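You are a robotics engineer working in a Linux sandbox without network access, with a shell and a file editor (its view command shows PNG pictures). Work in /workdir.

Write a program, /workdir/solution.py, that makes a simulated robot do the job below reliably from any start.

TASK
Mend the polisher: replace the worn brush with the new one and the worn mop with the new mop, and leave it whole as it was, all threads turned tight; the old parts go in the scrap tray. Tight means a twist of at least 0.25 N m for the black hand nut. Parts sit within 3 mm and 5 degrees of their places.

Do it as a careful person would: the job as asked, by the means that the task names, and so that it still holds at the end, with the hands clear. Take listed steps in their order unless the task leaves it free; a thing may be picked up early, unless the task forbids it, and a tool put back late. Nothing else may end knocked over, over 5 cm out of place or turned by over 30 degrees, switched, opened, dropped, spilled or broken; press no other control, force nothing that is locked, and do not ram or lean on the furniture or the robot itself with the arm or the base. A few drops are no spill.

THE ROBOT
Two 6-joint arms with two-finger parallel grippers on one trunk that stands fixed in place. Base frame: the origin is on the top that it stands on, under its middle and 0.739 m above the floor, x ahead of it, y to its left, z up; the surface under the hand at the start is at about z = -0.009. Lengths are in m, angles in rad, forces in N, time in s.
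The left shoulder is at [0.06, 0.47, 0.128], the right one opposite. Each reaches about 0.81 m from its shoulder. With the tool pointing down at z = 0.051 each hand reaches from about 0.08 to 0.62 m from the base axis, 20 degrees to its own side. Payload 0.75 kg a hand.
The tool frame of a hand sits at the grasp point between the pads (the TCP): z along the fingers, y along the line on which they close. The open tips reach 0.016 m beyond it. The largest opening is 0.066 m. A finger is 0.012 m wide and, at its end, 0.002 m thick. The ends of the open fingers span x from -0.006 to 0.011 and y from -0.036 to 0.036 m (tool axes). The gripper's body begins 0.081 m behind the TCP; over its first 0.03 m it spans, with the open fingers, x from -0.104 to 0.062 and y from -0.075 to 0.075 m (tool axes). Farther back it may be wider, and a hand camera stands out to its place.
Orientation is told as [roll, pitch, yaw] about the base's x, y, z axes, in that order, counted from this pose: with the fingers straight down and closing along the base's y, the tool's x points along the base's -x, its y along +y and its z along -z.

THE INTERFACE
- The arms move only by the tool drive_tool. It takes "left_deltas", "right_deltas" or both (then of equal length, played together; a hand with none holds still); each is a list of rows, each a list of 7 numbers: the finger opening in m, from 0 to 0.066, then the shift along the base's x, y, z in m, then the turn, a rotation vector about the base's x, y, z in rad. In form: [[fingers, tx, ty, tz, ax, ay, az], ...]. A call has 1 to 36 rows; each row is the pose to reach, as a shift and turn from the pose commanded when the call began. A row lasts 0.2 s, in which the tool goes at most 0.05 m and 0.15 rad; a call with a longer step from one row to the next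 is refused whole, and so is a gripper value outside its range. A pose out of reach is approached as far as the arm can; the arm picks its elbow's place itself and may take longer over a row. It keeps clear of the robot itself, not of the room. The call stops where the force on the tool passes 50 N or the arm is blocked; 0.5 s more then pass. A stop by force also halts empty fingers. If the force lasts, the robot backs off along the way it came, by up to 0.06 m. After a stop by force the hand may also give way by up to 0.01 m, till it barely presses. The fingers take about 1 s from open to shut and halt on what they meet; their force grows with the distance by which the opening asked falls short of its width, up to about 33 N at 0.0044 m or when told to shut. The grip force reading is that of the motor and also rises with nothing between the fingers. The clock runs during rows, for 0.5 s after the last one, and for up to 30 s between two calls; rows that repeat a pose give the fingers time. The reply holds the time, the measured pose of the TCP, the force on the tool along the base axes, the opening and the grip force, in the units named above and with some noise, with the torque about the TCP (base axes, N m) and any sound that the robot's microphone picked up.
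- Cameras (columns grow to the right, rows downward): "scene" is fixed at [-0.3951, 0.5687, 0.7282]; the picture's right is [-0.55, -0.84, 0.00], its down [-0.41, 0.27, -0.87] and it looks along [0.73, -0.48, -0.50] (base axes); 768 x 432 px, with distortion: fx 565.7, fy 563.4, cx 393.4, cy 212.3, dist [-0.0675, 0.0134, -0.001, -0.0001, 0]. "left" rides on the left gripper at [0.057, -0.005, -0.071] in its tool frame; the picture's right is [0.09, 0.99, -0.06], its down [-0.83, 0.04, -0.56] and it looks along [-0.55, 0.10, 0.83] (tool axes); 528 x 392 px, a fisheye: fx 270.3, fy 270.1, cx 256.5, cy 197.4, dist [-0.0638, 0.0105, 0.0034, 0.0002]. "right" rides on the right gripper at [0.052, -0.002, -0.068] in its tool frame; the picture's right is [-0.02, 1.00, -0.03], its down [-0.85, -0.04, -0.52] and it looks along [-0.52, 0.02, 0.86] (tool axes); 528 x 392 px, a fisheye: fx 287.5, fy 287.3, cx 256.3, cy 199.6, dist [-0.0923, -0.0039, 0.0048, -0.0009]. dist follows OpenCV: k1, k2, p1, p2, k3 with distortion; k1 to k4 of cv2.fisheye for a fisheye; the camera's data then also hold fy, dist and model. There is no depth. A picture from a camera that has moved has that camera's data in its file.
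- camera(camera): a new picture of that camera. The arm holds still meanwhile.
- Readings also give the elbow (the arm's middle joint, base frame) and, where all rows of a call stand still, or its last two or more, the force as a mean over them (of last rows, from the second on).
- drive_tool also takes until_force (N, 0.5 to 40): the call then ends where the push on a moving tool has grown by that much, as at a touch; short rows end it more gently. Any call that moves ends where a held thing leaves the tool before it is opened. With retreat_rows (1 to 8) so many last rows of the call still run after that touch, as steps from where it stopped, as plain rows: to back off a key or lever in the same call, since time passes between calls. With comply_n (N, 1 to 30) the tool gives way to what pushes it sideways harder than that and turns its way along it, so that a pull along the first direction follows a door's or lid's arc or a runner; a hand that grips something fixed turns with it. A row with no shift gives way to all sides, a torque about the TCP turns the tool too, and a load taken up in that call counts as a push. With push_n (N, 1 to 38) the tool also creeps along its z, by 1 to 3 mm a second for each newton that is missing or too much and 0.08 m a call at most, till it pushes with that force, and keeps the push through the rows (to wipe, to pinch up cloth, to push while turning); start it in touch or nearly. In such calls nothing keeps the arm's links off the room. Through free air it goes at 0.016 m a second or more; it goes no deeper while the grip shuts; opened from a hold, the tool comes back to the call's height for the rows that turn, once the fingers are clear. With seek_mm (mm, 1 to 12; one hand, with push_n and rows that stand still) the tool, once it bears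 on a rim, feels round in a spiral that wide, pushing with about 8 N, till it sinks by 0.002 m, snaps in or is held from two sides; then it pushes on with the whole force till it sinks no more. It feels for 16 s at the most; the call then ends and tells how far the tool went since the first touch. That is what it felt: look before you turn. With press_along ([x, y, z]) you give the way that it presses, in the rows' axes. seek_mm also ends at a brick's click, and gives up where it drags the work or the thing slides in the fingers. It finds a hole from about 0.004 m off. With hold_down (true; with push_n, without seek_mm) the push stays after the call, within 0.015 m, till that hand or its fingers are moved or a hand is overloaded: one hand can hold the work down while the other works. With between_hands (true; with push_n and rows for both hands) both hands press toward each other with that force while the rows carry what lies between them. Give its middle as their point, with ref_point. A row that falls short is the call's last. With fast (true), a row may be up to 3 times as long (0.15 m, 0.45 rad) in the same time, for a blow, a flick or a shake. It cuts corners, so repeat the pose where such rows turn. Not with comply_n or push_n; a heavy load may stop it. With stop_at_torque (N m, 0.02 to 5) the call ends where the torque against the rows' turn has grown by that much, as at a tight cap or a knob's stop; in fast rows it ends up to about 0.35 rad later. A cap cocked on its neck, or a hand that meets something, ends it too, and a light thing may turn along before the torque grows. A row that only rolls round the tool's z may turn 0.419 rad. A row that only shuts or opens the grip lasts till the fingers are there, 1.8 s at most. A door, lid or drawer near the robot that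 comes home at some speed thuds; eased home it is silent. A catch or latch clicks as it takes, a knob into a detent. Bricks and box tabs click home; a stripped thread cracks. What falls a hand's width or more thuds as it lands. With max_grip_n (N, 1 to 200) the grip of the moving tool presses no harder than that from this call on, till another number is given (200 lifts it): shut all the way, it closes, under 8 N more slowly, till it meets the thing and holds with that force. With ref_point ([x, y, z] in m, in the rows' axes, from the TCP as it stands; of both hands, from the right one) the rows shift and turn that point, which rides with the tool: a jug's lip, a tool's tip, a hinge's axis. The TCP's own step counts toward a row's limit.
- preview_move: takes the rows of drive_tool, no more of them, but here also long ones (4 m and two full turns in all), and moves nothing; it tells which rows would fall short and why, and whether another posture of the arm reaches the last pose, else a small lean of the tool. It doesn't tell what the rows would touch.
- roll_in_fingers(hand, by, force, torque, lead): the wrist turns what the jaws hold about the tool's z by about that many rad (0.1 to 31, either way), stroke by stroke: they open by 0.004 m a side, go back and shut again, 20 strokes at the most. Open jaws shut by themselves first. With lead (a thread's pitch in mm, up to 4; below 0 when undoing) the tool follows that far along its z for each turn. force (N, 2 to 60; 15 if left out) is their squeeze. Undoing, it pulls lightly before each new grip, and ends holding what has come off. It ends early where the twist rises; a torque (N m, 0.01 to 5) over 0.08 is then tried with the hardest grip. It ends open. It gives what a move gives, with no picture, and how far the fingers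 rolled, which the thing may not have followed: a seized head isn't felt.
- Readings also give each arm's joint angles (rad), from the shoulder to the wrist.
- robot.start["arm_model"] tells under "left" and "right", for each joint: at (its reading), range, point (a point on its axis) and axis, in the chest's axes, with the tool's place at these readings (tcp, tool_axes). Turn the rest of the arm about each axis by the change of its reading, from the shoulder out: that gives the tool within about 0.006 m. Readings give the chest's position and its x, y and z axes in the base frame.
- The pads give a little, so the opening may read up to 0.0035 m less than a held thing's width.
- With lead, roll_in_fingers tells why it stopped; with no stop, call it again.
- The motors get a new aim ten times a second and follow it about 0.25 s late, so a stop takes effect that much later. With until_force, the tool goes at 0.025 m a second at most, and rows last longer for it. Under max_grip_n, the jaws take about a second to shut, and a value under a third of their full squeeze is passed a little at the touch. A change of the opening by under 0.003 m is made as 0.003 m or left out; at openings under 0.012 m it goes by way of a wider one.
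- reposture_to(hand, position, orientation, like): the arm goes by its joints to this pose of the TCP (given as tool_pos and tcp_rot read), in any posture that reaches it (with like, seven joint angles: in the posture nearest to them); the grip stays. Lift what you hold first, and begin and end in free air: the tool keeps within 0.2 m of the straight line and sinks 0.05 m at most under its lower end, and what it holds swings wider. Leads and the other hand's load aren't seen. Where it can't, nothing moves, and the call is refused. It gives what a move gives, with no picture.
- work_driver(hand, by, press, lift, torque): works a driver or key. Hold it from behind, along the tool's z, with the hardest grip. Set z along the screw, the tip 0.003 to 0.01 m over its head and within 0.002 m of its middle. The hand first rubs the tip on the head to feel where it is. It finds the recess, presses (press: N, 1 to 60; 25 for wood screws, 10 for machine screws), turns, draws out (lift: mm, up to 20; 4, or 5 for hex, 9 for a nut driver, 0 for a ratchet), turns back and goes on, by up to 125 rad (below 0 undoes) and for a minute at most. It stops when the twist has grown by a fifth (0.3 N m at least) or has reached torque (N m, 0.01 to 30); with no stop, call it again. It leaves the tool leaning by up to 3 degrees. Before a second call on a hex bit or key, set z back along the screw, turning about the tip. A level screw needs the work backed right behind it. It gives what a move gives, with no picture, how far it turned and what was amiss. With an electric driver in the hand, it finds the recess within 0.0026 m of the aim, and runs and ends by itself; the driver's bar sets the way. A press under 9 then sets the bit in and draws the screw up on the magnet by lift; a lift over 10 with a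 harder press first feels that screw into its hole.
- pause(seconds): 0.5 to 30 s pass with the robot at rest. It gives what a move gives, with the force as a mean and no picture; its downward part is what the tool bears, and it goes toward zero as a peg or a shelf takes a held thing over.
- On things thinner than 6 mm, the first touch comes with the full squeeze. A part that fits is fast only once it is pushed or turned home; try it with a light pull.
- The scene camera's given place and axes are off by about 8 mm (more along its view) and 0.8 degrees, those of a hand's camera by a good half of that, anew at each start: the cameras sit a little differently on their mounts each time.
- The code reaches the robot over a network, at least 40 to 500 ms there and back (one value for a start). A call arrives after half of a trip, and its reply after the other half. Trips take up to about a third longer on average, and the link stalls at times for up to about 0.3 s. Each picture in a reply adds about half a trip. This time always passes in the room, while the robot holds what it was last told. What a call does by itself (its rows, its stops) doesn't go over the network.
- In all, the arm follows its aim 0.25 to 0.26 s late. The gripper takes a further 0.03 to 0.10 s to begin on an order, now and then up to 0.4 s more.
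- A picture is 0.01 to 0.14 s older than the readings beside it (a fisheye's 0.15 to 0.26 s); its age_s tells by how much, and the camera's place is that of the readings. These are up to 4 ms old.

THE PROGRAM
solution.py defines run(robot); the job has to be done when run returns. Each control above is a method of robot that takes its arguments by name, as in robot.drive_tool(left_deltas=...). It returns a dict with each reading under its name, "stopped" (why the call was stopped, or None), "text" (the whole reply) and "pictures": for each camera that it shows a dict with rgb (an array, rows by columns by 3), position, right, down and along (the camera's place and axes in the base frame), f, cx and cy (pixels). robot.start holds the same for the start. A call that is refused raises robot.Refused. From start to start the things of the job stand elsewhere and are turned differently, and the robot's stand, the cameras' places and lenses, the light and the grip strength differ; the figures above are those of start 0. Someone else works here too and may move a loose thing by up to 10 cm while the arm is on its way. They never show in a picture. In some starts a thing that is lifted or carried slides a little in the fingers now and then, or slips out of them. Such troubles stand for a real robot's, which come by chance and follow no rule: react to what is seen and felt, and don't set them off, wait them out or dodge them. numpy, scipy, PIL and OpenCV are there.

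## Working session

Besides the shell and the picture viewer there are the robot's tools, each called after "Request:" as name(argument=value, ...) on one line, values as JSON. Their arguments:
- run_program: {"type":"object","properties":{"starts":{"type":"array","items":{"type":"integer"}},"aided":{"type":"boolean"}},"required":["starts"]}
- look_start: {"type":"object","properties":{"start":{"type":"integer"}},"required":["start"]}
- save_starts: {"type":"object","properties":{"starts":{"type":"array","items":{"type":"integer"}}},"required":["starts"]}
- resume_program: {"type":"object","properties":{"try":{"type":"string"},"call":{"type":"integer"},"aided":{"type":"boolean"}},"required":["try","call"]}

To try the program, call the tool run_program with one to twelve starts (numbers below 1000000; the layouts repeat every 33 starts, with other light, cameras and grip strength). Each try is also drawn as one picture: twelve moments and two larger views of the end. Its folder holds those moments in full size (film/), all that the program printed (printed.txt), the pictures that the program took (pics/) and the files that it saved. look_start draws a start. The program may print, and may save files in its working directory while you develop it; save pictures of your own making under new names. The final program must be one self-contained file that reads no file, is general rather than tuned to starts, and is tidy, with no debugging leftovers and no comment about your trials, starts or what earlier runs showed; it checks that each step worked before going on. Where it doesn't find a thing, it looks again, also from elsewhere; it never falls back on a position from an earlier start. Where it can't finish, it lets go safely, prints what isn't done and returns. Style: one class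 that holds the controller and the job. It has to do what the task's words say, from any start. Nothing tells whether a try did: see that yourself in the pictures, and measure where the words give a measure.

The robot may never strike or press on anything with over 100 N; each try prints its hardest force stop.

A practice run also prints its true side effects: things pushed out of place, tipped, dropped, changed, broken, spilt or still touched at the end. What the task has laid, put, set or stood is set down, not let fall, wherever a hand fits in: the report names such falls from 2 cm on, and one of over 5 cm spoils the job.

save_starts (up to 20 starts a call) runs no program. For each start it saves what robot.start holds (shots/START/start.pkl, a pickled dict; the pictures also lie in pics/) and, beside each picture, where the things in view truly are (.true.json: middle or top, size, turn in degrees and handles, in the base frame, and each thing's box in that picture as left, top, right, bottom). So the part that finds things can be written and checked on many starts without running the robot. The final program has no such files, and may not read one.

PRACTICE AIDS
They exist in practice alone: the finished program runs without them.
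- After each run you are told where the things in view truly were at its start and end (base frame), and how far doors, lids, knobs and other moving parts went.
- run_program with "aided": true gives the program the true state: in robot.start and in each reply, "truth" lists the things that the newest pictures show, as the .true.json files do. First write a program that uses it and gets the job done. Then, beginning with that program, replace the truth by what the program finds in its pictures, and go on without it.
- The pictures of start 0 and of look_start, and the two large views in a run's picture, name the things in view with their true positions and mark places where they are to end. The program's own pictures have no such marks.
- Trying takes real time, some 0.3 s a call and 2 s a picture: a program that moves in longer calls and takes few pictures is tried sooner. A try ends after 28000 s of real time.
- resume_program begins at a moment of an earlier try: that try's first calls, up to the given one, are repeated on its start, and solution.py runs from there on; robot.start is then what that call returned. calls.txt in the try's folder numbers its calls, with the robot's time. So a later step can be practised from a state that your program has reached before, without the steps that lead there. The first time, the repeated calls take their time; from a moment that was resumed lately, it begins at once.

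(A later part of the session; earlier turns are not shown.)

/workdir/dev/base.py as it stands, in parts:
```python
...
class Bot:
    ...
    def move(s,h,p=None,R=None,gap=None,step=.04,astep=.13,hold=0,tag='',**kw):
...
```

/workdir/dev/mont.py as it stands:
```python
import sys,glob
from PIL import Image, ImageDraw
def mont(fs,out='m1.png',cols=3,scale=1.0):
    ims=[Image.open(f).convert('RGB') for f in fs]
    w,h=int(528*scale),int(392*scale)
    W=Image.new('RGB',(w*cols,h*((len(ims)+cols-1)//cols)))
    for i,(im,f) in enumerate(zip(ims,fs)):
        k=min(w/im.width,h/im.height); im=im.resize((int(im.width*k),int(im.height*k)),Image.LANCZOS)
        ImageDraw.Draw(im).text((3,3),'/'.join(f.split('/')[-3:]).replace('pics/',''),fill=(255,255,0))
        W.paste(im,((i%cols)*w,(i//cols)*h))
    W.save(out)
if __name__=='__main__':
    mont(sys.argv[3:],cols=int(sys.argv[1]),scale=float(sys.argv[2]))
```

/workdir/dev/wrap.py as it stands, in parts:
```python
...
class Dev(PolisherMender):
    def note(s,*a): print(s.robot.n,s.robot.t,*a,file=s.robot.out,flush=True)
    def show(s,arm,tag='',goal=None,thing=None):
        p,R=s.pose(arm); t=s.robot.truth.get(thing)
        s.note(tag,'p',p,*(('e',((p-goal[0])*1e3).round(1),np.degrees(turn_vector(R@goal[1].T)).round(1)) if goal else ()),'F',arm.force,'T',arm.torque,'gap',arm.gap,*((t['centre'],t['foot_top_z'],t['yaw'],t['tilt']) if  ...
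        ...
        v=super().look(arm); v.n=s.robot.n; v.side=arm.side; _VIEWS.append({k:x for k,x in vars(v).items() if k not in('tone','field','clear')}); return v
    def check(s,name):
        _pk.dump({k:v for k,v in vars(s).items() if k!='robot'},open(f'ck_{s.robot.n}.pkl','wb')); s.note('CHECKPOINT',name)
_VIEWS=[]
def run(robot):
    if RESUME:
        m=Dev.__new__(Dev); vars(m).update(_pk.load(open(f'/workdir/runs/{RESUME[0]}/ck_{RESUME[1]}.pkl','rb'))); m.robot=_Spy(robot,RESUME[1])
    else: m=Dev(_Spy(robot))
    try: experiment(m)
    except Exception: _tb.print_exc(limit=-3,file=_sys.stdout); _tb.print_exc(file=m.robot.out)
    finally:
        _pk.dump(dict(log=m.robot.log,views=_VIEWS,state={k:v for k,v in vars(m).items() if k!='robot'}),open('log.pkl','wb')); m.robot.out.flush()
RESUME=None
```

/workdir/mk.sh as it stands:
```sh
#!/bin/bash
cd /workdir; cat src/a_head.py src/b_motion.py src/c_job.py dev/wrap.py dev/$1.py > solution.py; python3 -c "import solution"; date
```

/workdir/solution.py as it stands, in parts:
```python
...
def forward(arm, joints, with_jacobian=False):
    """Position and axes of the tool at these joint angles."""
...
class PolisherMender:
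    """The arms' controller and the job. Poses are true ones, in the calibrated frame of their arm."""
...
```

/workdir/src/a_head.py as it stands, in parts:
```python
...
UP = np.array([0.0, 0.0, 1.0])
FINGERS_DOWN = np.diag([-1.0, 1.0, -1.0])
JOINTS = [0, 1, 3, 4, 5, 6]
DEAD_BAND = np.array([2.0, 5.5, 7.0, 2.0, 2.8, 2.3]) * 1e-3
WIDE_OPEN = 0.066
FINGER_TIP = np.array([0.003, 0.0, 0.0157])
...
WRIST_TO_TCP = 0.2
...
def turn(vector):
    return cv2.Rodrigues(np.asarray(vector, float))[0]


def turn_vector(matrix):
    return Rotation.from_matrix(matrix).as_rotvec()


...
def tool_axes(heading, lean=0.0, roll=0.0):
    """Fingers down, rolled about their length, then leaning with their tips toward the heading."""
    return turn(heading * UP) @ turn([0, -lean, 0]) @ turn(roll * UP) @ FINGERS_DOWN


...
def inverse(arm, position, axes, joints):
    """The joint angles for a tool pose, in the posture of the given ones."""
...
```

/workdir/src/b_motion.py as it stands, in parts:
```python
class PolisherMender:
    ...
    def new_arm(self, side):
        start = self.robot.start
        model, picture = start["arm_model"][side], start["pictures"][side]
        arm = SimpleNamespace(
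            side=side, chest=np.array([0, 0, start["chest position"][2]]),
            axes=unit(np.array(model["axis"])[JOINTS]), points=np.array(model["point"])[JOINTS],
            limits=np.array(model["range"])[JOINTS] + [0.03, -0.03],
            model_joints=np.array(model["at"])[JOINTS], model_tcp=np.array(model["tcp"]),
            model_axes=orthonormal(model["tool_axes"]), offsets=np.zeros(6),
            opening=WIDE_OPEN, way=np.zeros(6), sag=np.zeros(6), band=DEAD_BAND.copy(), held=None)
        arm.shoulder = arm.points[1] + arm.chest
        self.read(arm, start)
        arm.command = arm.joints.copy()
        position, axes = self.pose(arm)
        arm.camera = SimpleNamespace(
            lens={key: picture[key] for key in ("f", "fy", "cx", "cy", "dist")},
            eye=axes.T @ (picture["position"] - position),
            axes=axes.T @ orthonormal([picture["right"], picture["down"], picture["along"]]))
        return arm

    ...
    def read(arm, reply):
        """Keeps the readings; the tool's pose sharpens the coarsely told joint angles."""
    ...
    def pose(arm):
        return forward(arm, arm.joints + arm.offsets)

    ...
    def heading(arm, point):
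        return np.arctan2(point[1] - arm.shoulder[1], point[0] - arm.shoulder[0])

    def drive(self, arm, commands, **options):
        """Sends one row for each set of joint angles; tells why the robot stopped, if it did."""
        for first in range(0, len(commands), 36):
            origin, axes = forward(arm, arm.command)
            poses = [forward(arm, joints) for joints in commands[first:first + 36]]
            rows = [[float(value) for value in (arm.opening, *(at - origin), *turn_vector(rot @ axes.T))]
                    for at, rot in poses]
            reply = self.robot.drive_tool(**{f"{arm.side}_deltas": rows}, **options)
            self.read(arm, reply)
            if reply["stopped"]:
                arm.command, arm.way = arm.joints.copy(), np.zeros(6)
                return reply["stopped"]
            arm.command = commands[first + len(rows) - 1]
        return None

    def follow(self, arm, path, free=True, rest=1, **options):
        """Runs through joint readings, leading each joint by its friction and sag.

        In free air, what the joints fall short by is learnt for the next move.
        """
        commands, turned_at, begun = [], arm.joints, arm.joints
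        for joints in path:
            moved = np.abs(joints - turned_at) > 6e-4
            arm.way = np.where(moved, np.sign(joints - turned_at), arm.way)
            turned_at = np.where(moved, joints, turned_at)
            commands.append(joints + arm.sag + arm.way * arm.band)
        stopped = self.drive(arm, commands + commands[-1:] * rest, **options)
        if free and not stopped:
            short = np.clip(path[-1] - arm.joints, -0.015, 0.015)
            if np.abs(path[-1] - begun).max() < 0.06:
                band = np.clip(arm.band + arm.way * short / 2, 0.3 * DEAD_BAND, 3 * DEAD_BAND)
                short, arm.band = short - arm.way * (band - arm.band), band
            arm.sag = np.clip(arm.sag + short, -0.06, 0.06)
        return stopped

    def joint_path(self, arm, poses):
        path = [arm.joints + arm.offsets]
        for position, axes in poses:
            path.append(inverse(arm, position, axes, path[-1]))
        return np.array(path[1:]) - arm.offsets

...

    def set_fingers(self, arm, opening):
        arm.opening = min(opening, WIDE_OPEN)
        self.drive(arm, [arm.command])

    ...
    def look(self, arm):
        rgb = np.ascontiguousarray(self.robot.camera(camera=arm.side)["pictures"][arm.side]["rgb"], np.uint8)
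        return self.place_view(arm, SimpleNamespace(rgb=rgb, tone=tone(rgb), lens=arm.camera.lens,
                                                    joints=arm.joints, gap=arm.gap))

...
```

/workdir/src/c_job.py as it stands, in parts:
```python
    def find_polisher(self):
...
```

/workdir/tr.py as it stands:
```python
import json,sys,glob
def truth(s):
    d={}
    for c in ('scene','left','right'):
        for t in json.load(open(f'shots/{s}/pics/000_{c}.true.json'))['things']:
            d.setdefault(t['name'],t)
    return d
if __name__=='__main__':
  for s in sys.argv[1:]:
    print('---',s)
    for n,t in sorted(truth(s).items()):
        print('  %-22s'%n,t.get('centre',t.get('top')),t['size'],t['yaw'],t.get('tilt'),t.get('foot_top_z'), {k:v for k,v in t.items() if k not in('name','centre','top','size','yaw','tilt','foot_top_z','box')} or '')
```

```bash
cd /workdir && cat > dev/an4.py <<'EOF'
import sys,pickle; sys.path.insert(0,'/workdir')
from solution import *
from tr import truth
rows=[]
for s in range(33):
    st=pickle.load(open(f'shots/{s}/start.pkl','rb')); T=truth(s); n=T.get('black hand nut') or T['shoe polisher']
    m=PolisherMender(SimpleNamespace(start=st)); c=np.array(n['centre']); top=n['foot_top_z'][1]
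    out=[]
    for a in (m.right,m.left):
        r=np.hypot(*(c-a.shoulder)[:2]); out+=[r]+[np.hypot(r,top+dz-.004+.2-a.shoulder[2]) for dz in (0,.02)]
    rows.append((s,*out,c[0],c[1],top))
for r in sorted(rows,key=lambda r:r[1]): print(r[0],np.round(r[1:],3))
print(m.right.limits, m.right.points, m.right.model_joints,m.right.model_tcp)
a=m.right
for q3 in (0,.1,.2,.3,.4,.5,.6,.7,.8):
    p,R=forward(a,np.array([0,.5,q3,0,1.5,0])); print(q3,np.linalg.norm(p-.2*R[:,2]-a.shoulder))
EOF
python3 dev/an4.py
```

```text
2 [ 0.47   0.54   0.55   0.644  0.697  0.705  0.353 -0.103  0.199]
14 [ 0.471  0.544  0.554  0.645  0.7    0.708  0.356 -0.103  0.203]
3 [ 0.472  0.545  0.556  0.667  0.721  0.729  0.374 -0.118  0.206]
6 [ 0.486  0.557  0.567  0.587  0.648  0.656  0.317 -0.058  0.205]
26 [ 0.489  0.562  0.573  0.606  0.666  0.675  0.338 -0.068  0.21 ]
11 [ 0.497  0.567  0.577  0.608  0.667  0.675  0.348 -0.065  0.206]
28 [ 0.498  0.565  0.575  0.563  0.624  0.632  0.305 -0.037  0.2  ]
31 [ 0.501  0.571  0.581  0.563  0.626  0.635  0.309 -0.035  0.206]
10 [ 0.508  0.577  0.587  0.606  0.665  0.673  0.358 -0.058  0.205]
22 [ 0.513  0.586  0.595  0.579  0.644  0.653  0.337 -0.038  0.214]
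16 [ 0.516  0.582  0.592  0.558  0.62   0.629  0.319 -0.024  0.202]
27 [ 0.517  0.593  0.603  0.542  0.615  0.625  0.303 -0.014  0.223]
25 [ 0.518  0.587  0.597  0.576  0.639  0.648  0.339 -0.034  0.209]
13 [ 0.518  0.59   0.599  0.595  0.659  0.668  0.357 -0.046  0.214]
24 [ 0.524  0.596  0.606  0.587  0.652  0.661  0.355 -0.037  0.216]
9 [ 0.524  0.6    0.61   0.595  0.662  0.671  0.363 -0.042  0.223]
21 [ 0.527  0.596  0.605  0.553  0.619  0.628  0.326 -0.015  0.21 ]
5 [ 0.527  0.593  0.602  0.61   0.667  0.676  0.379 -0.05   0.203]
18 [ 0.532  0.598  0.608  0.568  0.63   0.639  0.345 -0.021  0.206]
19 [ 0.533  0.6    0.609  0.598  0.658  0.667  0.374 -0.039  0.207]
30 [ 0.536  0.599  0.609  0.55   0.612  0.621  0.332 -0.008  0.2  ]
1 [ 0.536  0.602  0.611  0.596  0.656  0.664  0.375 -0.036  0.205]
32 [ 0.538  0.612  0.622  0.56   0.632  0.641  0.344 -0.013  0.224]
7 [ 0.538  0.604  0.613  0.596  0.656  0.665  0.377 -0.035  0.206]
12 [ 0.539  0.61   0.62   0.601  0.666  0.675  0.382 -0.038  0.219]
20 [ 0.54   0.606  0.615  0.556  0.62   0.629  0.342 -0.009  0.206]
8 [ 0.542  0.605  0.614  0.548  0.609  0.618  0.336 -0.003  0.199]
4 [ 0.551  0.614  0.624  0.566  0.628  0.637  0.361 -0.009  0.205]
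15 [0.551 0.618 0.627 0.539 0.607 0.616 0.335 0.007 0.212]
0 [0.555 0.623 0.633 0.537 0.608 0.617 0.338 0.01  0.216]
29 [0.559 0.619 0.627 0.544 0.605 0.614 0.348 0.009 0.197]
23 [0.559 0.621 0.63  0.54  0.604 0.613 0.345 0.011 0.202]
17 [0.562 0.633 0.642 0.531 0.605 0.615 0.339 0.018 0.222]
[[-3.0243  3.0243]
 [-1.7851  1.1917]
 [ 0.0649  3.0767]
 [-3.0243  3.0243]
 [-1.8026  2.1691]
 [-3.0243  3.0243]] [[ 0.06   -0.47   -0.048 ]
 [ 0.06   -0.47    0.    ]
 [ 0.018  -0.4701  0.303 ]
 [ 0.2081 -0.4696  0.3651]
 [ 0.3031 -0.4694  0.3962]
 [ 0.3017 -0.4696  0.2914]] [ 0.0026 -0.3339  1.5888 -0.0024  1.9    -0.0038] [ 0.3005 -0.4699  0.1965]
0 0.6027813917311942
0.1 0.6050065030927781
0.2 0.6057195661621145
0.3 0.6049187981126881
0.4 0.6026062010544081
0.5 0.5987875570462151
0.6 0.5934724136935536
0.7 0.5866740603695003
0.8 0.5784094951238978
```

```bash
cd /workdir
python3 - <<'EOF'
import re
s=open('src/b_motion.py').read()
a=s.index('    def drive(self'); b=s.index('    def set_fingers')
new='''    def drive(self, arm, commands, **options):
        """Sends one row for each set of joint angles; tells why the robot stopped, if it did."""
        for first in range(0, len(commands), 36):
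            origin, axes = forward(arm, arm.command)
            poses = [forward(arm, joints) for joints in commands[first:first + 36]]
            rows = [[float(value) for value in (arm.opening, *(at - origin), *turn_vector(rot @ axes.T))]
                    for at, rot in poses]
            reply = self.robot.drive_tool(**{f"{arm.side}_deltas": rows}, **options)
            self.read(arm, reply)
            if reply["stopped"]:
                arm.command, arm.goal, arm.command_known = arm.joints, arm.joints, False
                return reply["stopped"]
            arm.command = commands[first + len(rows) - 1]
        return None

    def restate(self, arm):
        """Rows count from the commanded pose; where that isn't known, this commands one outright."""
        arm.command = np.clip(arm.command, arm.limits[:, 0] + 0.03, arm.limits[:, 1] - 0.03)
        position, axes = forward(arm, arm.command)
        self.read(arm, self.robot.reposture_to(
            hand=arm.side, position=position.tolist(), like=np.insert(arm.command, 2, 0).tolist(),
            orientation=Rotation.from_matrix(axes @ FINGERS_DOWN).as_euler("xyz").tolist()))
        arm.goal, arm.command_known = arm.joints, True

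    @staticmethod
    def lead(arm, joints):
        """How far each joint's command has to lie ahead of it, for its sag and its friction."""
        position, axes = forward(arm, joints)
        load = np.hypot(*(position - WRIST_TO_TCP * axes[:, 2] - arm.shoulder)[:2])
        return arm.trim + load * SAG + arm.way * (DEAD_BAND + load * LOAD_BAND)

    def follow(self, arm, path, free=True, **options):
        """Runs through joint readings. In free air, what they fall short by is learnt for the next move."""
        commands, turned_at = [], arm.goal
        for joints in path:
            moved = joints - turned_at
            arm.way = np.where(np.abs(moved) > 0.3 * DEAD_BAND, np.sign(moved), arm.way)
            turned_at = np.where(moved * arm.way > 0, joints, turned_at)
            commands.append(joints + self.lead(arm, joints))
        arm.goal = path[-1]
        stopped = self.drive(arm, commands + commands[-1:], **options)
        if free:
            arm.trim, arm.goal = np.clip(arm.trim + arm.goal - arm.joints, -0.03, 0.03), arm.joints
        return stopped

    def line(self, arm, position, axes, pace=0.03, free=True):
        """Moves the tool straight to a pose."""
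        path = [arm.goal + arm.offsets]
        at, rot = forward(arm, path[0])
        shift, twist = position - at, turn_vector(axes @ rot.T)
        count = int(max(np.linalg.norm(shift) / pace, np.linalg.norm(twist) / 0.1)) + 1
        for part in np.arange(1, count + 1) / count:
            path.append(inverse(arm, at + part * shift, turn(part * twist) @ rot, path[-1]))
        return self.follow(arm, np.array(path[1:]) - arm.offsets, free)

    def centre(self, arm, point, target, within=0.0005):
        """Brings a point that rides with the tool over the target, by the two joints that stick least."""
        for _ in range(10):
            position, axes, jacobian = forward(arm, arm.joints + arm.offsets, True)
            error = (target - position - axes @ point)[:2]
            if np.linalg.norm(error) < within:
                break
            levers = jacobian[:3] + np.cross(jacobian[3:].T, axes @ point).T
            step = np.zeros(6)
            step[[0, 4]] = np.linalg.solve(levers[:2, [0, 4]], error)
            step[np.abs(step) * np.linalg.norm(levers, axis=0) < 0.6 * within] = 0
            self.follow(arm, [arm.joints + step])

'''
s=s[:a]+new+s[b:]
s=s.replace('''opening=WIDE_OPEN, way=np.zeros(6), sag=np.zeros(6), band=DEAD_BAND.copy(), held=None)
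        arm.shoulder = arm.points[1] + arm.chest
        self.read(arm, start)
        arm.command = arm.joints.copy()
''','''opening=WIDE_OPEN, way=np.zeros(6), trim=np.zeros(6), command_known=False, held=None)
        arm.shoulder = arm.points[1] + arm.chest
        arm.points[5] = arm.model_tcp
        arm.axes[5] = arm.model_axes[:, 2] * np.sign(arm.model_axes[:, 2] @ arm.axes[5])
        self.read(arm, start)
        arm.command = arm.goal = arm.joints
''')
open('src/b_motion.py','w').write(s)
s=open('src/a_head.py').read()
s=s.replace('DEAD_BAND = np.array([2.0, 5.5, 7.0, 2.0, 2.8, 2.3]) * 1e-3\n','''DEAD_BAND = np.array([1.8, 3.0, 4.0, 2.0, 2.0, 1.0]) * 1e-3
LOAD_BAND = np.array([0.0, 16.0, 10.0, 0.0, 0.0, 0.0]) * 1e-3
SAG = np.array([0.0, -22.0, -28.0, 0.0, 0.0, 0.0]) * 1e-3
''')
open('src/a_head.py','w').write(s)
s=open('dev/wrap.py').read()
s=s.replace('''    def check(s,name):''','''    def follow(s,arm,path,free=True,**k):
        q0=arm.joints; r=super().follow(arm,path,free,**k); _MOVES.append((s.robot.n,arm.side,free,arm.command_known,q0,path[-1],arm.joints,arm.command,arm.way,arm.trim)); return r
    def check(s,name):''').replace('_VIEWS=[]','_VIEWS=[]; _MOVES=[]').replace('views=_VIEWS,','views=_VIEWS,moves=_MOVES,')
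open('dev/wrap.py','w').write(s)
EOF
cat > dev/x5.py <<'EOF'
def experiment(m):
    a=m.right
    m.restate(m.left); m.restate(a)
    m.line(m.left,np.array([.25,.42,.35]),tool_axes(-.25,.1))
    st=m.find_polisher(); m.note(a.offsets,a.camera.eye,m.robot.truth['black hand nut'],a.axes[5])
    hd=m.heading(a,st); s=m.scale
    pt=np.array([0,0,.003])
    mid=st[:3]-.0065*s*UP
    for lean in np.arange(0,.5,.01):
        R=tool_axes(hd,lean)
        if np.linalg.norm(mid+.02*UP-.203*R[:,2]-a.shoulder)<.592: break
    m.note('lean',lean)
    def place(mid,first=False):
        R=m.pose(a)[1] if not first else tool_axes(hd,lean)
        if first: m.line(a,mid-R@pt+.02*UP,R); m.line(a,mid-R@pt+.012*UP,R);m.centre(a,pt,mid,.001)
        m.line(a,mid-R@pt,R); m.show(a,'at',(mid-R@pt,R)); m.centre(a,pt,mid); m.show(a,'centred',(mid-R@pt,R))
    def roll(to,step=.4):
        n=int(abs(to-a.goal[5])/step)+1; m.follow(a,[a.goal+np.eye(6)[5]*(to-a.goal[5])*k/n for k in range(1,n+1)],free=False)
    m.line(a,mid-R@pt+.035*UP-.02*R[:,2]*[1,1,0],tool_axes(hd,lean+.1))
    place(mid,True); m.set_fingers(a,.048); m.look(a); m.check('at nut')
    sg=np.sign(forward(a,a.joints,True)[2][5,5])
    for k in range(13):
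        roll(-sg*2.9); m.show(a,'back',None,'shoe polisher')
        a.opening=0; m.drive(a,[a.command],max_grip_n=12); m.show(a,'shut',None,'black hand nut')
        if k==0:
            for x in np.linspace(-2.9,2.9,9)[1:]: roll(sg*x); m.show(a,'turn',None,'black hand nut')
        else: roll(sg*2.9); m.show(a,'turn',None,'black hand nut')
        m.check('turned')
        m.set_fingers(a,.048); m.show(a,'open',None,'black hand nut')
        mid=mid+.0014*UP
        if k%2: 
            roll(0); m.look(a); place(mid)
        if m.robot.truth['black hand nut']['tilt']>3: break
    m.look(a)
EOF
./mk.sh x5
```

```text
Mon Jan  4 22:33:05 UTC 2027
```

Request:
run_program(starts=[0], aided=true)

```text
start 0: the program ran to its end; ended at 187 s after 113 calls; force stops 0; side effects: the hand isn't clear of bp nut; picture: runs/012_start0/film.png
truly, at the start (base frame, m): black disc brush middle [0.338, 0.01, 0.101], turned -84.0 degrees; new brush middle [0.255, 0.159, 0.018], turned 169.0 degrees; new mop middle [0.221, 0.411, 0.01], turned -98.0 degrees; steel flange middle [0.338, 0.01, 0.19], turned -84.0 degrees; black hand nut middle [0.338, 0.01, 0.206], turned 2.0 degrees; worn brush middle [0.338, 0.01, 0.136], turned -84.0 degrees; worn mop middle [0.338, 0.01, 0.169], turned -84.0 degrees; scrap top [0.364, -0.294, 0.004], turned 99.0 degrees; scrap tray middle [0.364, -0.294, 0.015], turned 99.0 degrees; shoe polisher middle [0.338, 0.01, 0.106], turned -84.0 degrees; polisher leaflet middle [0.559, 0.319, 0.124], turned -86.0 degrees; polisher work board middle [0.333, 0.002, -0.004], turned -84.0 degrees
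truly, at the end (base frame, m): black disc brush middle [0.344, 0.008, 0.101], turned -81.0 degrees; new brush middle [0.255, 0.159, 0.018], turned 169.0 degrees; new mop middle [0.221, 0.411, 0.01], turned -98.0 degrees; steel flange middle [0.344, 0.008, 0.19], turned 76.0 degrees; black hand nut middle [0.344, 0.008, 0.214], turned -21.0 degrees; worn brush middle [0.344, 0.008, 0.136], turned -80.0 degrees; worn mop middle [0.344, 0.008, 0.169], turned -80.0 degrees; scrap top [0.364, -0.294, 0.004], turned 99.0 degrees; shoe polisher middle [0.344, 0.008, 0.106], turned -82.0 degrees; polisher work board middle [0.333, 0.003, -0.004], turned -84.0 degrees; scrap tray middle [0.364, -0.294, 0.015], turned 99.0 degrees; polisher leaflet middle [0.559, 0.319, 0.124], turned -86.0 degrees
Traceback (most recent call last):
  File "solution.py", line 542, in call
    rep=getattr(s.r,name)(**kw); s.n+=1; s.eat(rep)
Refused: row 1 steps farther than a row can; nothing moved
```

```bash
cd /workdir; cat runs/012_start0/notes.txt | cut -c1-200
```

```text
25 30.7 stack [ 0.3395  0.0137  0.2075 -0.0062 -0.0009  0.5628  1.0244] [0.5944] [ 0.34   -0.0276  0.21  ]
25 30.7 [ 0.      0.0081  0.0095  0.0235 -0.0347 -0.0096] [ 0.0508 -0.0006 -0.0684] {'name': 'black hand nut', 'centre': [0.338, 0.01, 0.206], 'size': [0.037, 0.035, 0.019], 'yaw': 2.0, 'tilt': 0, 'fo
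25 30.7 lean 0.22
29 38.8 at p [0.3389 0.0127 0.2044] e [-0.4 -0.4  0.7] [0.  0.  0.4] F [11.5 20.1  7.3] T [-0.25  0.16  0.  ] gap 0.0661
32 41.8 centred p [0.3389 0.0131 0.2056] e [-0.4  0.   1.9] [ 0.1 -0.1  0.1] F [ 1.1  2.9 -1.4] T [-0.09  0.18  0.03] gap 0.0661
34 42.8 CHECKPOINT at nut
35 45.3 back p [0.34   0.0138 0.2058] F [10.9 20.   6. ] T [-0.15  0.23  0.04] gap 0.0479 [0.338, 0.01, 0.106] [0.0, 0.211] -84.0 0
36 47.3 shut p [0.3387 0.0134 0.2056] F [10.6 18.3  7.1] T [-0.24  0.34  0.06] gap 0.0347 [0.338, 0.01, 0.206] [0.196, 0.216] 2.0 0
37 48.5 turn p [0.338  0.0136 0.2056] F [2.8 3.2 0.1] T [ 0.15  0.21 -0.05] gap 0.0353 [0.338, 0.01, 0.206] [0.197, 0.216] 42.0 0
38 49.7 turn p [0.3377 0.0127 0.2061] F [4.7 8.4 3.9] T [0.29 0.01 0.01] gap 0.0356 [0.338, 0.01, 0.206] [0.197, 0.216] 85.0 0
39 51.0 turn p [0.3377 0.0118 0.2066] F [1.5 4.1 0.3] T [-0.05  0.18 -0.05] gap 0.035 [0.338, 0.01, 0.207] [0.197, 0.216] 127.0 0
40 52.4 turn p [0.3383 0.0115 0.206 ] F [-3.1 -6.7 -1.9] T [ 0.21  0.03 -0.05] gap 0.0344 [0.338, 0.01, 0.207] [0.197, 0.217] 168.0 0
41 53.6 turn p [0.3386 0.0121 0.2061] F [ 7.6 12.5  5.5] T [-0.2   0.45 -0.05] gap 0.035 [0.338, 0.01, 0.207] [0.197, 0.217] -152.0 0
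42 54.8 turn p [0.3391 0.0121 0.2056] F [6.1 9.9 3. ] T [-0.28  0.23 -0.08] gap 0.0353 [0.338, 0.01, 0.207] [0.197, 0.217] -109.0 0
43 56.0 turn p [0.3393 0.0124 0.2056] F [5.4 8.7 2. ] T [-0.13  0.12 -0.05] gap 0.0353 [0.338, 0.01, 0.207] [0.198, 0.217] -66.0 0
44 57.2 turn p [0.339  0.0125 0.2054] F [11.2 18.8  7.8] T [-0.19  0.28 -0.05] gap 0.0347 [0.338, 0.01, 0.208] [0.198, 0.217] -26.0 0
44 57.2 CHECKPOINT turned
45 59.0 open p [0.3391 0.0125 0.2055] F [2.6 3.9 1.9] T [-0.06  0.15  0.02] gap 0.0476 [0.338, 0.01, 0.208] [0.198, 0.217] -26.0 0
46 62.8 back p [0.3394 0.0126 0.2083] F [-3.9 -5.7 -6.4] T [ 0.33 -0.12  0.04] gap 0.0476 [0.338, 0.01, 0.106] [0.0, 0.211] -84.0 0
47 64.4 shut p [0.3386 0.0132 0.2083] F [5.5 9.4 3.3] T [0.15 0.08 0.04] gap 0.0353 [0.338, 0.01, 0.208] [0.198, 0.217] -26.0 0
48 68.7 turn p [0.3388 0.0124 0.2073] F [ 6.9 11.9  3.6] T [-0.3   0.27 -0.02] gap 0.0344 [0.338, 0.01, 0.209] [0.199, 0.219] -61.0 0
48 68.7 CHECKPOINT turned
49 70.6 open p [0.3388 0.0123 0.2075] F [2.1 1.7 1.1] T [-0.07  0.18  0.04] gap 0.0476 [0.338, 0.01, 0.209] [0.199, 0.219] -61.0 0
52 74.1 at p [0.3401 0.0139 0.2073] e [0.9 0.8 0.8] [ 0.1 -0.2  0. ] F [10.7 19.3  7.3] T [-0.23  0.25  0.03] gap 0.0476
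53 75.1 centred p [0.3397 0.0132 0.2056] e [ 0.5  0.1 -0.9] [-0.2 -0.1  0.2] F [ 9.  16.6  4.3] T [ 0.27 -0.06  0.05] gap 0.0476
54 77.5 back p [0.339  0.0117 0.2057] F [10.8 18.7  7.2] T [-0.29  0.11 -0.02] gap 0.0476 [0.338, 0.01, 0.106] [0.0, 0.211] -84.0 0
55 79.2 shut p [0.3386 0.0121 0.2059] F [2.7 3.3 0.3] T [ 0.25 -0.05  0.02] gap 0.0356 [0.338, 0.01, 0.209] [0.199, 0.219] -61.0 0
56 83.5 turn p [0.3412 0.0117 0.2038] F [ 1.8  2.3 -0.3] T [ 0.4  -0.08 -0.01] gap 0.0336 [0.339, 0.008, 0.21] [0.201, 0.22] -98.0 0
56 83.5 CHECKPOINT turned
57 84.5 open p [0.3376 0.0119 0.2035] F [ 1.6  1.9 -4.9] T [ 0.31 -0.07  0.04] gap 0.0476 [0.339, 0.008, 0.21] [0.201, 0.22] -101.0 0
58 88.4 back p [0.3382 0.0116 0.2052] F [-1.  -1.5 -5.3] T [ 0.33 -0.11  0.04] gap 0.0476 [0.339, 0.008, 0.106] [0.0, 0.211] -86.0 0
59 90.4 shut p [0.3402 0.0104 0.205 ] F [5.5 8.8 2.3] T [ 0.15 -0.27  0.03] gap 0.0347 [0.339, 0.008, 0.21] [0.201, 0.22] -102.0 0
60 94.2 turn p [0.3414 0.0119 0.2051] F [ 4.2  4.5 -0.7] T [ 0.36 -0.05 -0.02] gap 0.0336 [0.339, 0.008, 0.212] [0.202, 0.221] -134.0 0
60 94.2 CHECKPOINT turned
61 95.6 open p [0.3414 0.0119 0.2051] F [2.  3.3 1.7] T [-0.04  0.12  0.02] gap 0.0476 [0.339, 0.008, 0.212] [0.202, 0.221] -135.0 0
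64 99.2 at p [0.3383 0.0128 0.2152] e [-0.9 -0.3  5.8] [ 0.8 -0.4 -0. ] F [ -8.8 -16.7  -8.1] T [ 0.3  -0.05  0.03] gap 0.0476
71 106.2 centred p [0.3392 0.013  0.211 ] e [-0.  -0.1  1.6] [ 0.2 -0.1  0.1] F [3.8 8.2 5. ] T [-0.24  0.17 -0.03] gap 0.0476
72 108.6 back p [0.3402 0.0118 0.2126] F [ -7.7 -13.6  -6.9] T [ 0.28 -0.06  0.03] gap 0.0476 [0.339, 0.008, 0.106] [0.0, 0.211] -86.0 0
73 110.4 shut p [0.3405 0.0119 0.2113] F [ 0.3 -0.8  0.4] T [ 0.27 -0.11  0.07] gap 0.0353 [0.339, 0.008, 0.212] [0.202, 0.221] -135.0 0
74 114.7 turn p [0.3411 0.0109 0.2115] F [-5.2 -6.3 -0.3] T [-0.26  0.23 -0.02] gap 0.0344 [0.339, 0.008, 0.213] [0.203, 0.223] -171.0 0
74 114.7 CHECKPOINT turned
75 116.2 open p [0.3411 0.0109 0.2114] F [0.4 1.2 0.9] T [-0.08  0.13  0.05] gap 0.0476 [0.339, 0.008, 0.213] [0.203, 0.223] -171.0 0
76 120.0 back p [0.3414 0.0126 0.2116] F [4.  5.9 4. ] T [-0.26  0.16  0.01] gap 0.0476 [0.339, 0.008, 0.106] [0.0, 0.211] -86.0 0
77 121.8 shut p [0.3409 0.0125 0.2105] F [ -4.9 -10.    0.4] T [ 0.35 -0.09  0.05] gap 0.035 [0.339, 0.008, 0.213] [0.203, 0.223] -171.0 0
78 126.1 turn p [0.3408 0.0115 0.2087] F [-4.1 -6.6  0.2] T [-0.01  0.13  0.02] gap 0.0322 [0.339, 0.009, 0.218] [0.207, 0.229] 154.0 2
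78 126.1 CHECKPOINT turned
79 127.5 open p [0.3408 0.0115 0.2087] F [1.  2.4 1.2] T [-0.09  0.13  0.03] gap 0.0482 [0.339, 0.008, 0.214] [0.204, 0.223] 156.0 0
82 131.1 at p [0.3411 0.0131 0.2119] e [ 1.9  0.  -0.2] [ 0.   0.1 -0.2] F [ 0.2  0.9 -1. ] T [ 0.17 -0.14  0.01] gap 0.0482
83 132.1 centred p [0.339  0.0132 0.2117] e [-0.2  0.1 -0.5] [-0.3  0.2  0.1] F [-3.1 -3.7 -2.6] T [ 0.25 -0.16  0.01] gap 0.0482
84 134.5 back p [0.3374 0.0134 0.2113] F [ 1.3  1.  -0.1] T [-0.12  0.18  0.01] gap 0.0482 [0.339, 0.008, 0.106] [0.0, 0.211] -86.0 0
85 136.3 shut p [0.3402 0.0118 0.2116] F [ -5.9 -13.6  -2.2] T [ 0.31 -0.03  0.02] gap 0.0353 [0.339, 0.008, 0.214] [0.204, 0.224] 154.0 0
86 140.1 turn p [0.3407 0.0102 0.2135] F [4.6 7.2 6.7] T [-0.27  0.22 -0.02] gap 0.0344 [0.338, 0.006, 0.217] [0.2, 0.234] 120.0 19
86 140.1 CHECKPOINT turned
87 141.5 open p [0.3406 0.0102 0.2135] F [0.2 0.2 0.7] T [-0.01  0.09 -0.02] gap 0.0484 [0.339, 0.008, 0.214] [0.204, 0.223] 119.0 0
88 145.3 back p [0.338  0.013  0.2132] F [-4.4 -7.6 -4.9] T [ 0.12 -0.06  0.04] gap 0.0484 [0.339, 0.008, 0.106] [0.0, 0.211] -86.0 0
89 147.3 shut p [0.3405 0.0116 0.2143] F [ 9.1 12.7 11.7] T [-0.26  0.16 -0.02] gap 0.0353 [0.339, 0.008, 0.214] [0.204, 0.223] 118.0 0
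90 149.9 STOP stopped in row 8 (right hand): the held thing left the tool; the commanded pose is now the measured one ['drive', 'follow', 'follow', 'roll', 'experiment', 'run']
90 149.9 turn p [0.3229 0.013  0.2149] F [-3.5 -3.5 -0.3] T [ 0.2  -0.14 -0.11] gap 0.0137 [0.341, 0.026, 0.219] [0.207, 0.231] 121.0 5
90 149.9 CHECKPOINT turned
91 152.0 open p [0.3131 0.0139 0.2145] F [-1.   2.6  6.5] T [-0.19  0.   -0.28] gap 0.0482 [0.347, 0.018, 0.218] [0.207, 0.229] 120.0 3
94 154.2 at p [0.3395 0.012  0.231 ] e [ 0.2 -1.2 16. ] [ 2.  -1.3 -0.1] F [-10.9 -16.2 -10.2] T [ 0.24 -0.25 -0.05] gap 0.0484
104 164.2 centred p [0.3399 0.013  0.2293] e [ 0.6 -0.2 14.3] [ 1.6 -0.8 -0. ] F [-2.3 -4.1 -3.6] T [ 0.26 -0.15 -0.02] gap 0.0484
105 166.2 back p [0.3401 0.0106 0.2345] F [-2.9 -5.3 -0.9] T [ 0.23 -0.23  0.  ] gap 0.0484 [0.339, 0.009, 0.106] [0.0, 0.211] -86.0 0
106 169.8 shut p [0.3389 0.0109 0.2351] F [-1.4 -2.6  0.4] T [ 0.27 -0.1   0.03] gap 0.0 [0.339, 0.008, 0.214] [0.204, 0.223] -101.0 0
107 173.4 turn p [0.3399 0.0089 0.233 ] F [0.  1.3 1.1] T [-0.03  0.09  0.  ] gap 0.0 [0.339, 0.009, 0.214] [0.204, 0.223] -34.0 0
107 173.4 CHECKPOINT turned
108 174.8 open p [0.3379 0.0098 0.2333] F [-3.  -3.2  0.3] T [ 0.32 -0.12  0.04] gap 0.0476 [0.339, 0.008, 0.214] [0.204, 0.223] -22.0 0
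109 178.6 back p [0.3382 0.0092 0.2333] F [-5.2 -6.8 -2.1] T [ 0.22 -0.25 -0.05] gap 0.0476 [0.339, 0.009, 0.106] [0.0, 0.211] -86.0 0
110 180.4 shut p [0.3391 0.0089 0.2324] F [-4.2 -6.9 -2.3] T [ 0.2  -0.06  0.07] gap 0.0353 [0.338, 0.008, 0.221] [0.212, 0.231] -24.0 0
111 184.7 STOP stopped in row 13 (right hand): the held thing left the tool; the commanded pose is now the measured one ['drive', 'follow', 'follow', 'roll', 'experiment', 'run']
111 184.7 turn p [0.3395 0.0074 0.233 ] F [-2.6 -4.3 -3.2] T [ 0.16 -0.07  0.02] gap 0.0087 [0.344, 0.008, 0.214] [0.204, 0.223] -19.0 0
111 184.7 CHECKPOINT turned
112 186.5 open p [0.3388 0.009  0.2339] F [4.1 7.8 4.5] T [ 0.37 -0.09  0.06] gap 0.0479 [0.344, 0.008, 0.214] [0.204, 0.223] -21.0 0
Traceback (most recent call last):
  File "solution.py", line 565, in run
    try: experiment(m)
         ~~~~~~~~~~^^^
  File "solution.py", line 601, in experiment
    roll(0); m.look(a); place(mid)
    ~~~~^^^
  File "solution.py", line 587, in roll
    n=int(abs(to-a.goal[5])/step)+1; m.follow(a,[a.goal+np.eye(6)[5]*(to-a.goal[5])*k/n for k in range(1,n+1)],free=False)
                                     ~~~~~~~~^^^^^^^^^^^^^^^^^^^^^^^^^^^^^^^^^^^^^^^^^^^^^^^^^^^^^^^^^^^^^^^^^^^^^^^^^^^^^
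  File "solution.py", line 557, in follow
    q0=arm.joints; r=super().follow(arm,path,free,**k); _MOVES.append((s.robot.n,arm.side,free,arm.command_known,q0,path[-1],arm.joints,arm.command,arm.way,arm.trim)); return r
                     ~~~~~~~~~~~~~~^^^^^^^^^^^^^^^^^^^
  File "solution.py", line 397, in follow
    stopped = self.drive(arm, commands + commands[-1:], **options)
  File "solution.py", line 364, in drive
    reply = self.robot.drive_tool(**{f"{arm.side}_deltas": rows}, **options)
  File "solution.py", line 542, in call
    rep=getattr(s.r,name)(**kw); s.n+=1; s.eat(rep)
Refused: row 1 steps farther than a row can; nothing moved
```

```bash
cd /workdir && ls runs/012_start0/pics | grep png | tail -8; python3 dev/mont.py 3 0.9 $(ls runs/012_start0/pics/*.png | tail -6)
```

```text
024_right.png
027_right.png
029_right.png
040_right.png
062_right.png
078_right.png
101_right.png
115_right.png
```

View /workdir/m1.png

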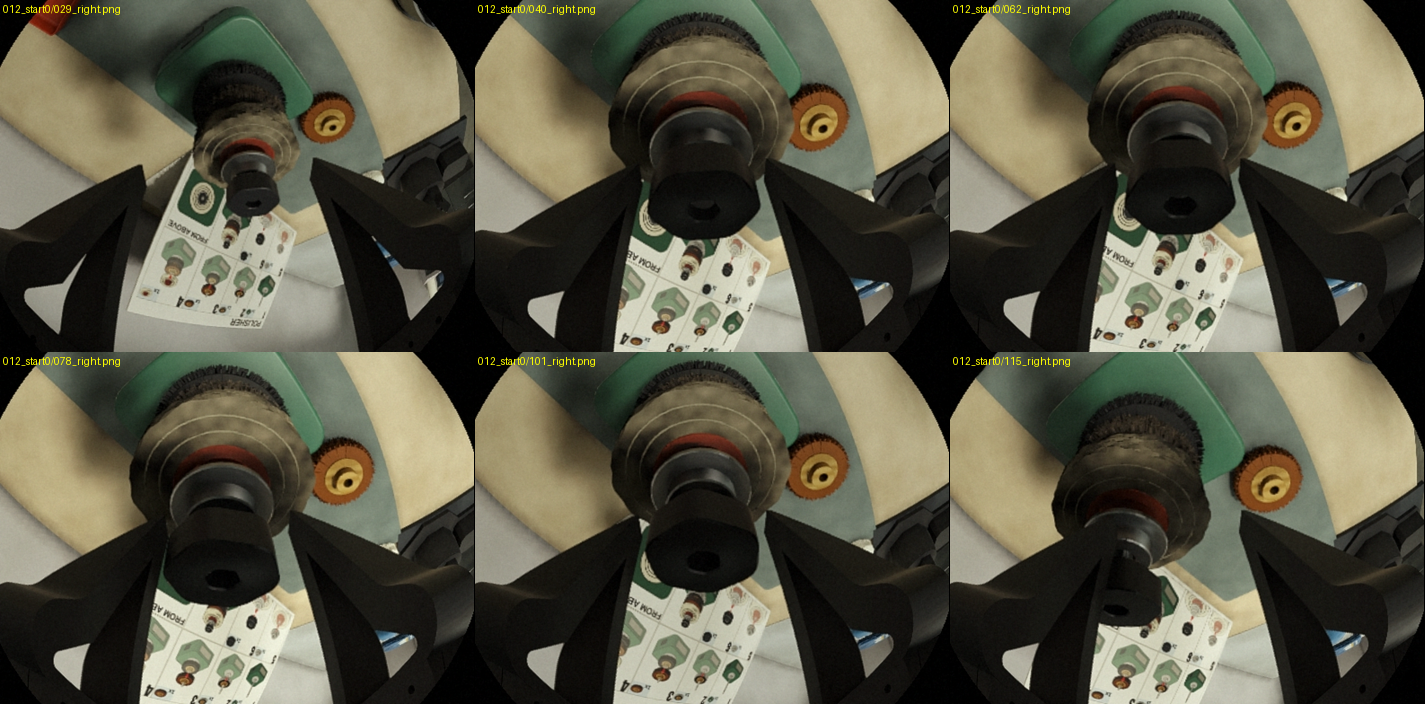

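```bash
cd /workdir
cat > dev/an5.py <<'EOF'
import sys,pickle; sys.path.insert(0,'/workdir')
from solution import *
np.set_printoptions(precision=1,suppress=True,linewidth=220)
for run in sys.argv[1:]:
  L=pickle.load(open(run+'/log.pkl','rb')); S=L['state']
  for side in ('left','right'):
    a=S[side]; M=[m for m in L['moves'] if m[1]==side and m[2] and m[3]]
    if len(M)<8: continue
    print(run,side)
    for j in range(6):
        A=[];B=[]
        for n,_,_,_,q0,g,q,c,way,trim in M:
            if (q[j]-q0[j])*way[j]>.008 and (n<90 or '012' not in run):
                p,R=forward(a,q); load=np.hypot(*(p-.2*R[:,2]-a.shoulder)[:2])
                A.append([1,way[j],load-.35,way[j]*(load-.35)]); B.append((c-q)[j]*1e3)
        A=np.array(A);B=np.array(B); x=np.linalg.solve(A.T@A+.001*np.eye(4),A.T@B); print(' ',j,len(B),'sag,band@.35, slopes',x,'sd %.1f'%np.std(B-A@x))
EOF
python3 dev/an5.py runs/012_start0
```

```text
runs/012_start0 right
  0 10 sag,band@.35, slopes [-0.7  2.  11.3 -7.6] sd 1.3
  1 15 sag,band@.35, slopes [-12.9  10.4 -41.7  18.7] sd 3.4
  2 17 sag,band@.35, slopes [-9.8  7.  -2.1 10.9] sd 6.6
  3 5 sag,band@.35, slopes [ 1.5 -0.8 16.  56.3] sd 1.6
  4 16 sag,band@.35, slopes [-2.5 -0.1 35.4 44.6] sd 3.4
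  5 8 sag,band@.35, slopes [  1.9   4.4 -23.4 -45.5] sd 1.1
```

```bash
cd /workdir && python3 dev/mont.py 3 0.9 $(ls runs/004_start5/pics/*left.png | head -12 | tail -6); ls runs/004_start5 runs/004_start22; cat runs/004_start22/printed.txt | cut -c1-180 | tail -30
```

```text
runs/004_start22:
calls.txt
film
film.png
log.pkl
pics
printed.txt
solution.py

runs/004_start5:
calls.txt
film
film.png
log.pkl
pics
printed.txt
solution.py
 left t 4.7 p [0.2362 0.1434 0.0772] dp [0.2 0.4 1.2] dR [-0.5 -0.2  0. ] F [2.0, -0.8, 4.9] T [0.16, 0.18, 0.07] gap 0.0661 0.0 q [1.077, 0.15, 0.0, 1.902, 0.0, 1.082, 0.0]
 left t 6.2 p [0.2358 0.1438 0.0583] dp [0.  1.2 1.5] dR [-0.5 -0.2  0. ] F [1.0, -2.0, 5.3] T [0.2, 0.21, 0.02] gap 0.0661 0.1 q [1.077, 0.18, 0.0, 1.932, 0.0, 1.023, 0.0]
 left t 7.3 p [0.235  0.1434 0.0572] dp [-1.   1.6  0.7] dR [-0.3 -0.1  0. ] F [-1.3, 2.6, 3.0] T [0.03, 0.16, 0.02] gap 0.0661 0.0 q [1.079, 0.183, 0.0, 1.932, 0.0, 1.023, 0.002]
 left t 8.4 p [0.2346 0.1432 0.057 ] dp [-2.4  1.8 -0.3] dR [-0.3 -0.1  0. ] F [-2.3, 4.2, 1.2] T [-0.15, 0.01, 0.04] gap 0.0661 0.1 q [1.08, 0.183, 0.0, 1.932, 0.0, 1.023, 0.003]
 left t 9.8 p [0.2347 0.1427 0.0546] dp [-2.3  1.3  0.3] dR [-0.1 -0.1  0. ] F [-1.2, 2.8, 2.3] T [0.21, 0.19, 0.06] gap 0.0661 0.0 q [1.08, 0.19, 0.0, 1.932, 0.0, 1.019, 0.003]
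 left t 10.9 p [0.2354 0.1416 0.0534] dp [-1.6  0.2  2.1] dR [-0.4 -0.2  0. ] F [0.5, -2.0, 4.2] T [0.18, 0.23, 0.07] gap 0.0661 0.0 q [1.08, 0.192, 0.0, 1.932, 0.0, 1.011, 0.003]
 left t 12.1 p [0.2356 0.1413 0.0507] dp [-1.4 -0.1  2.4] dR [-0.4 -0.2  0. ] F [0.6, -1.0, 4.4] T [0.24, 0.2, 0.06] gap 0.0661 0.1 q [1.08, 0.199, 0.0, 1.936, 0.0, 1.002, 0.003]
 left t 13.2 p [0.2349 0.1419 0.047 ] dp [-2.1  0.5  1.7] dR [-0.4 -0.2  0. ] F [0.5, -0.9, 3.6] T [0.2, 0.23, 0.01] gap 0.0661 0.2 q [1.08, 0.204, 0.0, 1.943, 0.0, 0.99, 0.003]
 left t 14.3 p [0.2355 0.1414 0.0443] dp [-1.5  0.   2. ] dR [-0.4 -0.2  0. ] F [0.0, -1.1, 4.7] T [0.21, 0.2, 0.07] gap 0.0661 0.2 q [1.08, 0.209, 0.0, 1.944, 0.0, 0.981, 0.003]
 left t 15.4 p [0.2349 0.1423 0.0412] dp [-2.1  0.9  1.9] dR [-0.4 -0.2  0. ] F [0.4, -1.1, 5.2] T [0.2, 0.19, 0.05] gap 0.0661 0.1 q [1.08, 0.213, 0.0, 1.951, 0.0, 0.97, 0.003]
 left t 16.5 p [0.235  0.1422 0.041 ] dp [-2.   0.8  4.7] dR [-0.4 -0.2  0.2] F [-0.1, 0.2, 9.8] T [0.34, 0.1, 0.1] gap 0.0657 0.0 q [1.08, 0.213, 0.0, 1.951, 0.0, 0.969, 0.007]
 left t 17.6 p [0.2352 0.142  0.0409] dp [-1.8  0.6  7.6] dR [-0.4 -0.4  0.7] F [-2.0, 1.2, 17.5] T [0.68, -0.14, 0.26] gap 0.0657 0.1 q [1.08, 0.213, 0.0, 1.953, -0.002, 0.967, 0.
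 left t 18.7 p [0.2352 0.1416 0.0408] dp [-1.8  0.2 10.5] dR [-0.7 -0.6  1.1] F [-3.2, 3.0, 27.4] T [0.95, -0.31, 0.31] gap 0.0657 0.1 q [1.082, 0.211, 0.0, 1.957, -0.003, 0.96, 0.
 left t 20.1 p [0.2353 0.1415 0.0408] dp [-1.7  0.1  4.5] dR [-0.7 -0.6  1.2] F [-2.8, 2.8, 13.4] T [0.18, -0.49, 0.23] gap 0.0657 0.0 q [1.082, 0.211, 0.0, 1.955, -0.005, 0.96, 0.
 left t 21.9 p [0.2364 0.142  0.0407] dp [-0.6  0.6  4.4] dR [-0.8 -0.5  0.3] F [-1.0, 2.2, 9.5] T [0.27, 0.11, 0.13] gap 0.0293 33.3 q [1.079, 0.213, 0.0, 1.955, -0.002, 0.96, 0.0
 left t 23.7 p [0.2352 0.1464 0.123 ] dp [ -1.8   5.  -13.3] dR [ 1.3  0.5 -0.1] F [0.0, 0.2, -7.3] T [-0.24, -0.16, 0.01] gap 0.0293 32.9 q [1.075, 0.101, 0.0, 1.803, -0.003, 1.26
{'name': 'new brush', 'centre': [0.234, 0.149, 0.102], 'size': [0.097, 0.097, 0.034], 'yaw': -169.0, 'tilt': 2, 'foot_top_z': [0.082, 0.121]}
STOP stopped in row 3 (left hand): the held thing left the tool; the commanded pose is now the measured one
{'name': 'new brush', 'centre': [0.297, 0.38, 0.017], 'size': [0.097, 0.097, 0.034], 'yaw': -138.0, 'tilt': 8, 'foot_top_z': [-0.01, 0.043]}
 left t 362.5 p [0.3246 0.4425 0.1611] dp [-0.3678  1.2654  4.2256] dR [ 0.5 -0.2  0. ] F [-0.1, 1.8, 5.6] T [-0.17, 0.18, -0.14] gap 0.0 23.5 q [-0.222, -0.618, 0.0, 2.494, 0.611,
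{'name': 'new brush', 'centre': [0.297, 0.38, 0.017], 'size': [0.097, 0.097, 0.034], 'yaw': -138.0, 'tilt': 8, 'foot_top_z': [-0.01, 0.043]}
```

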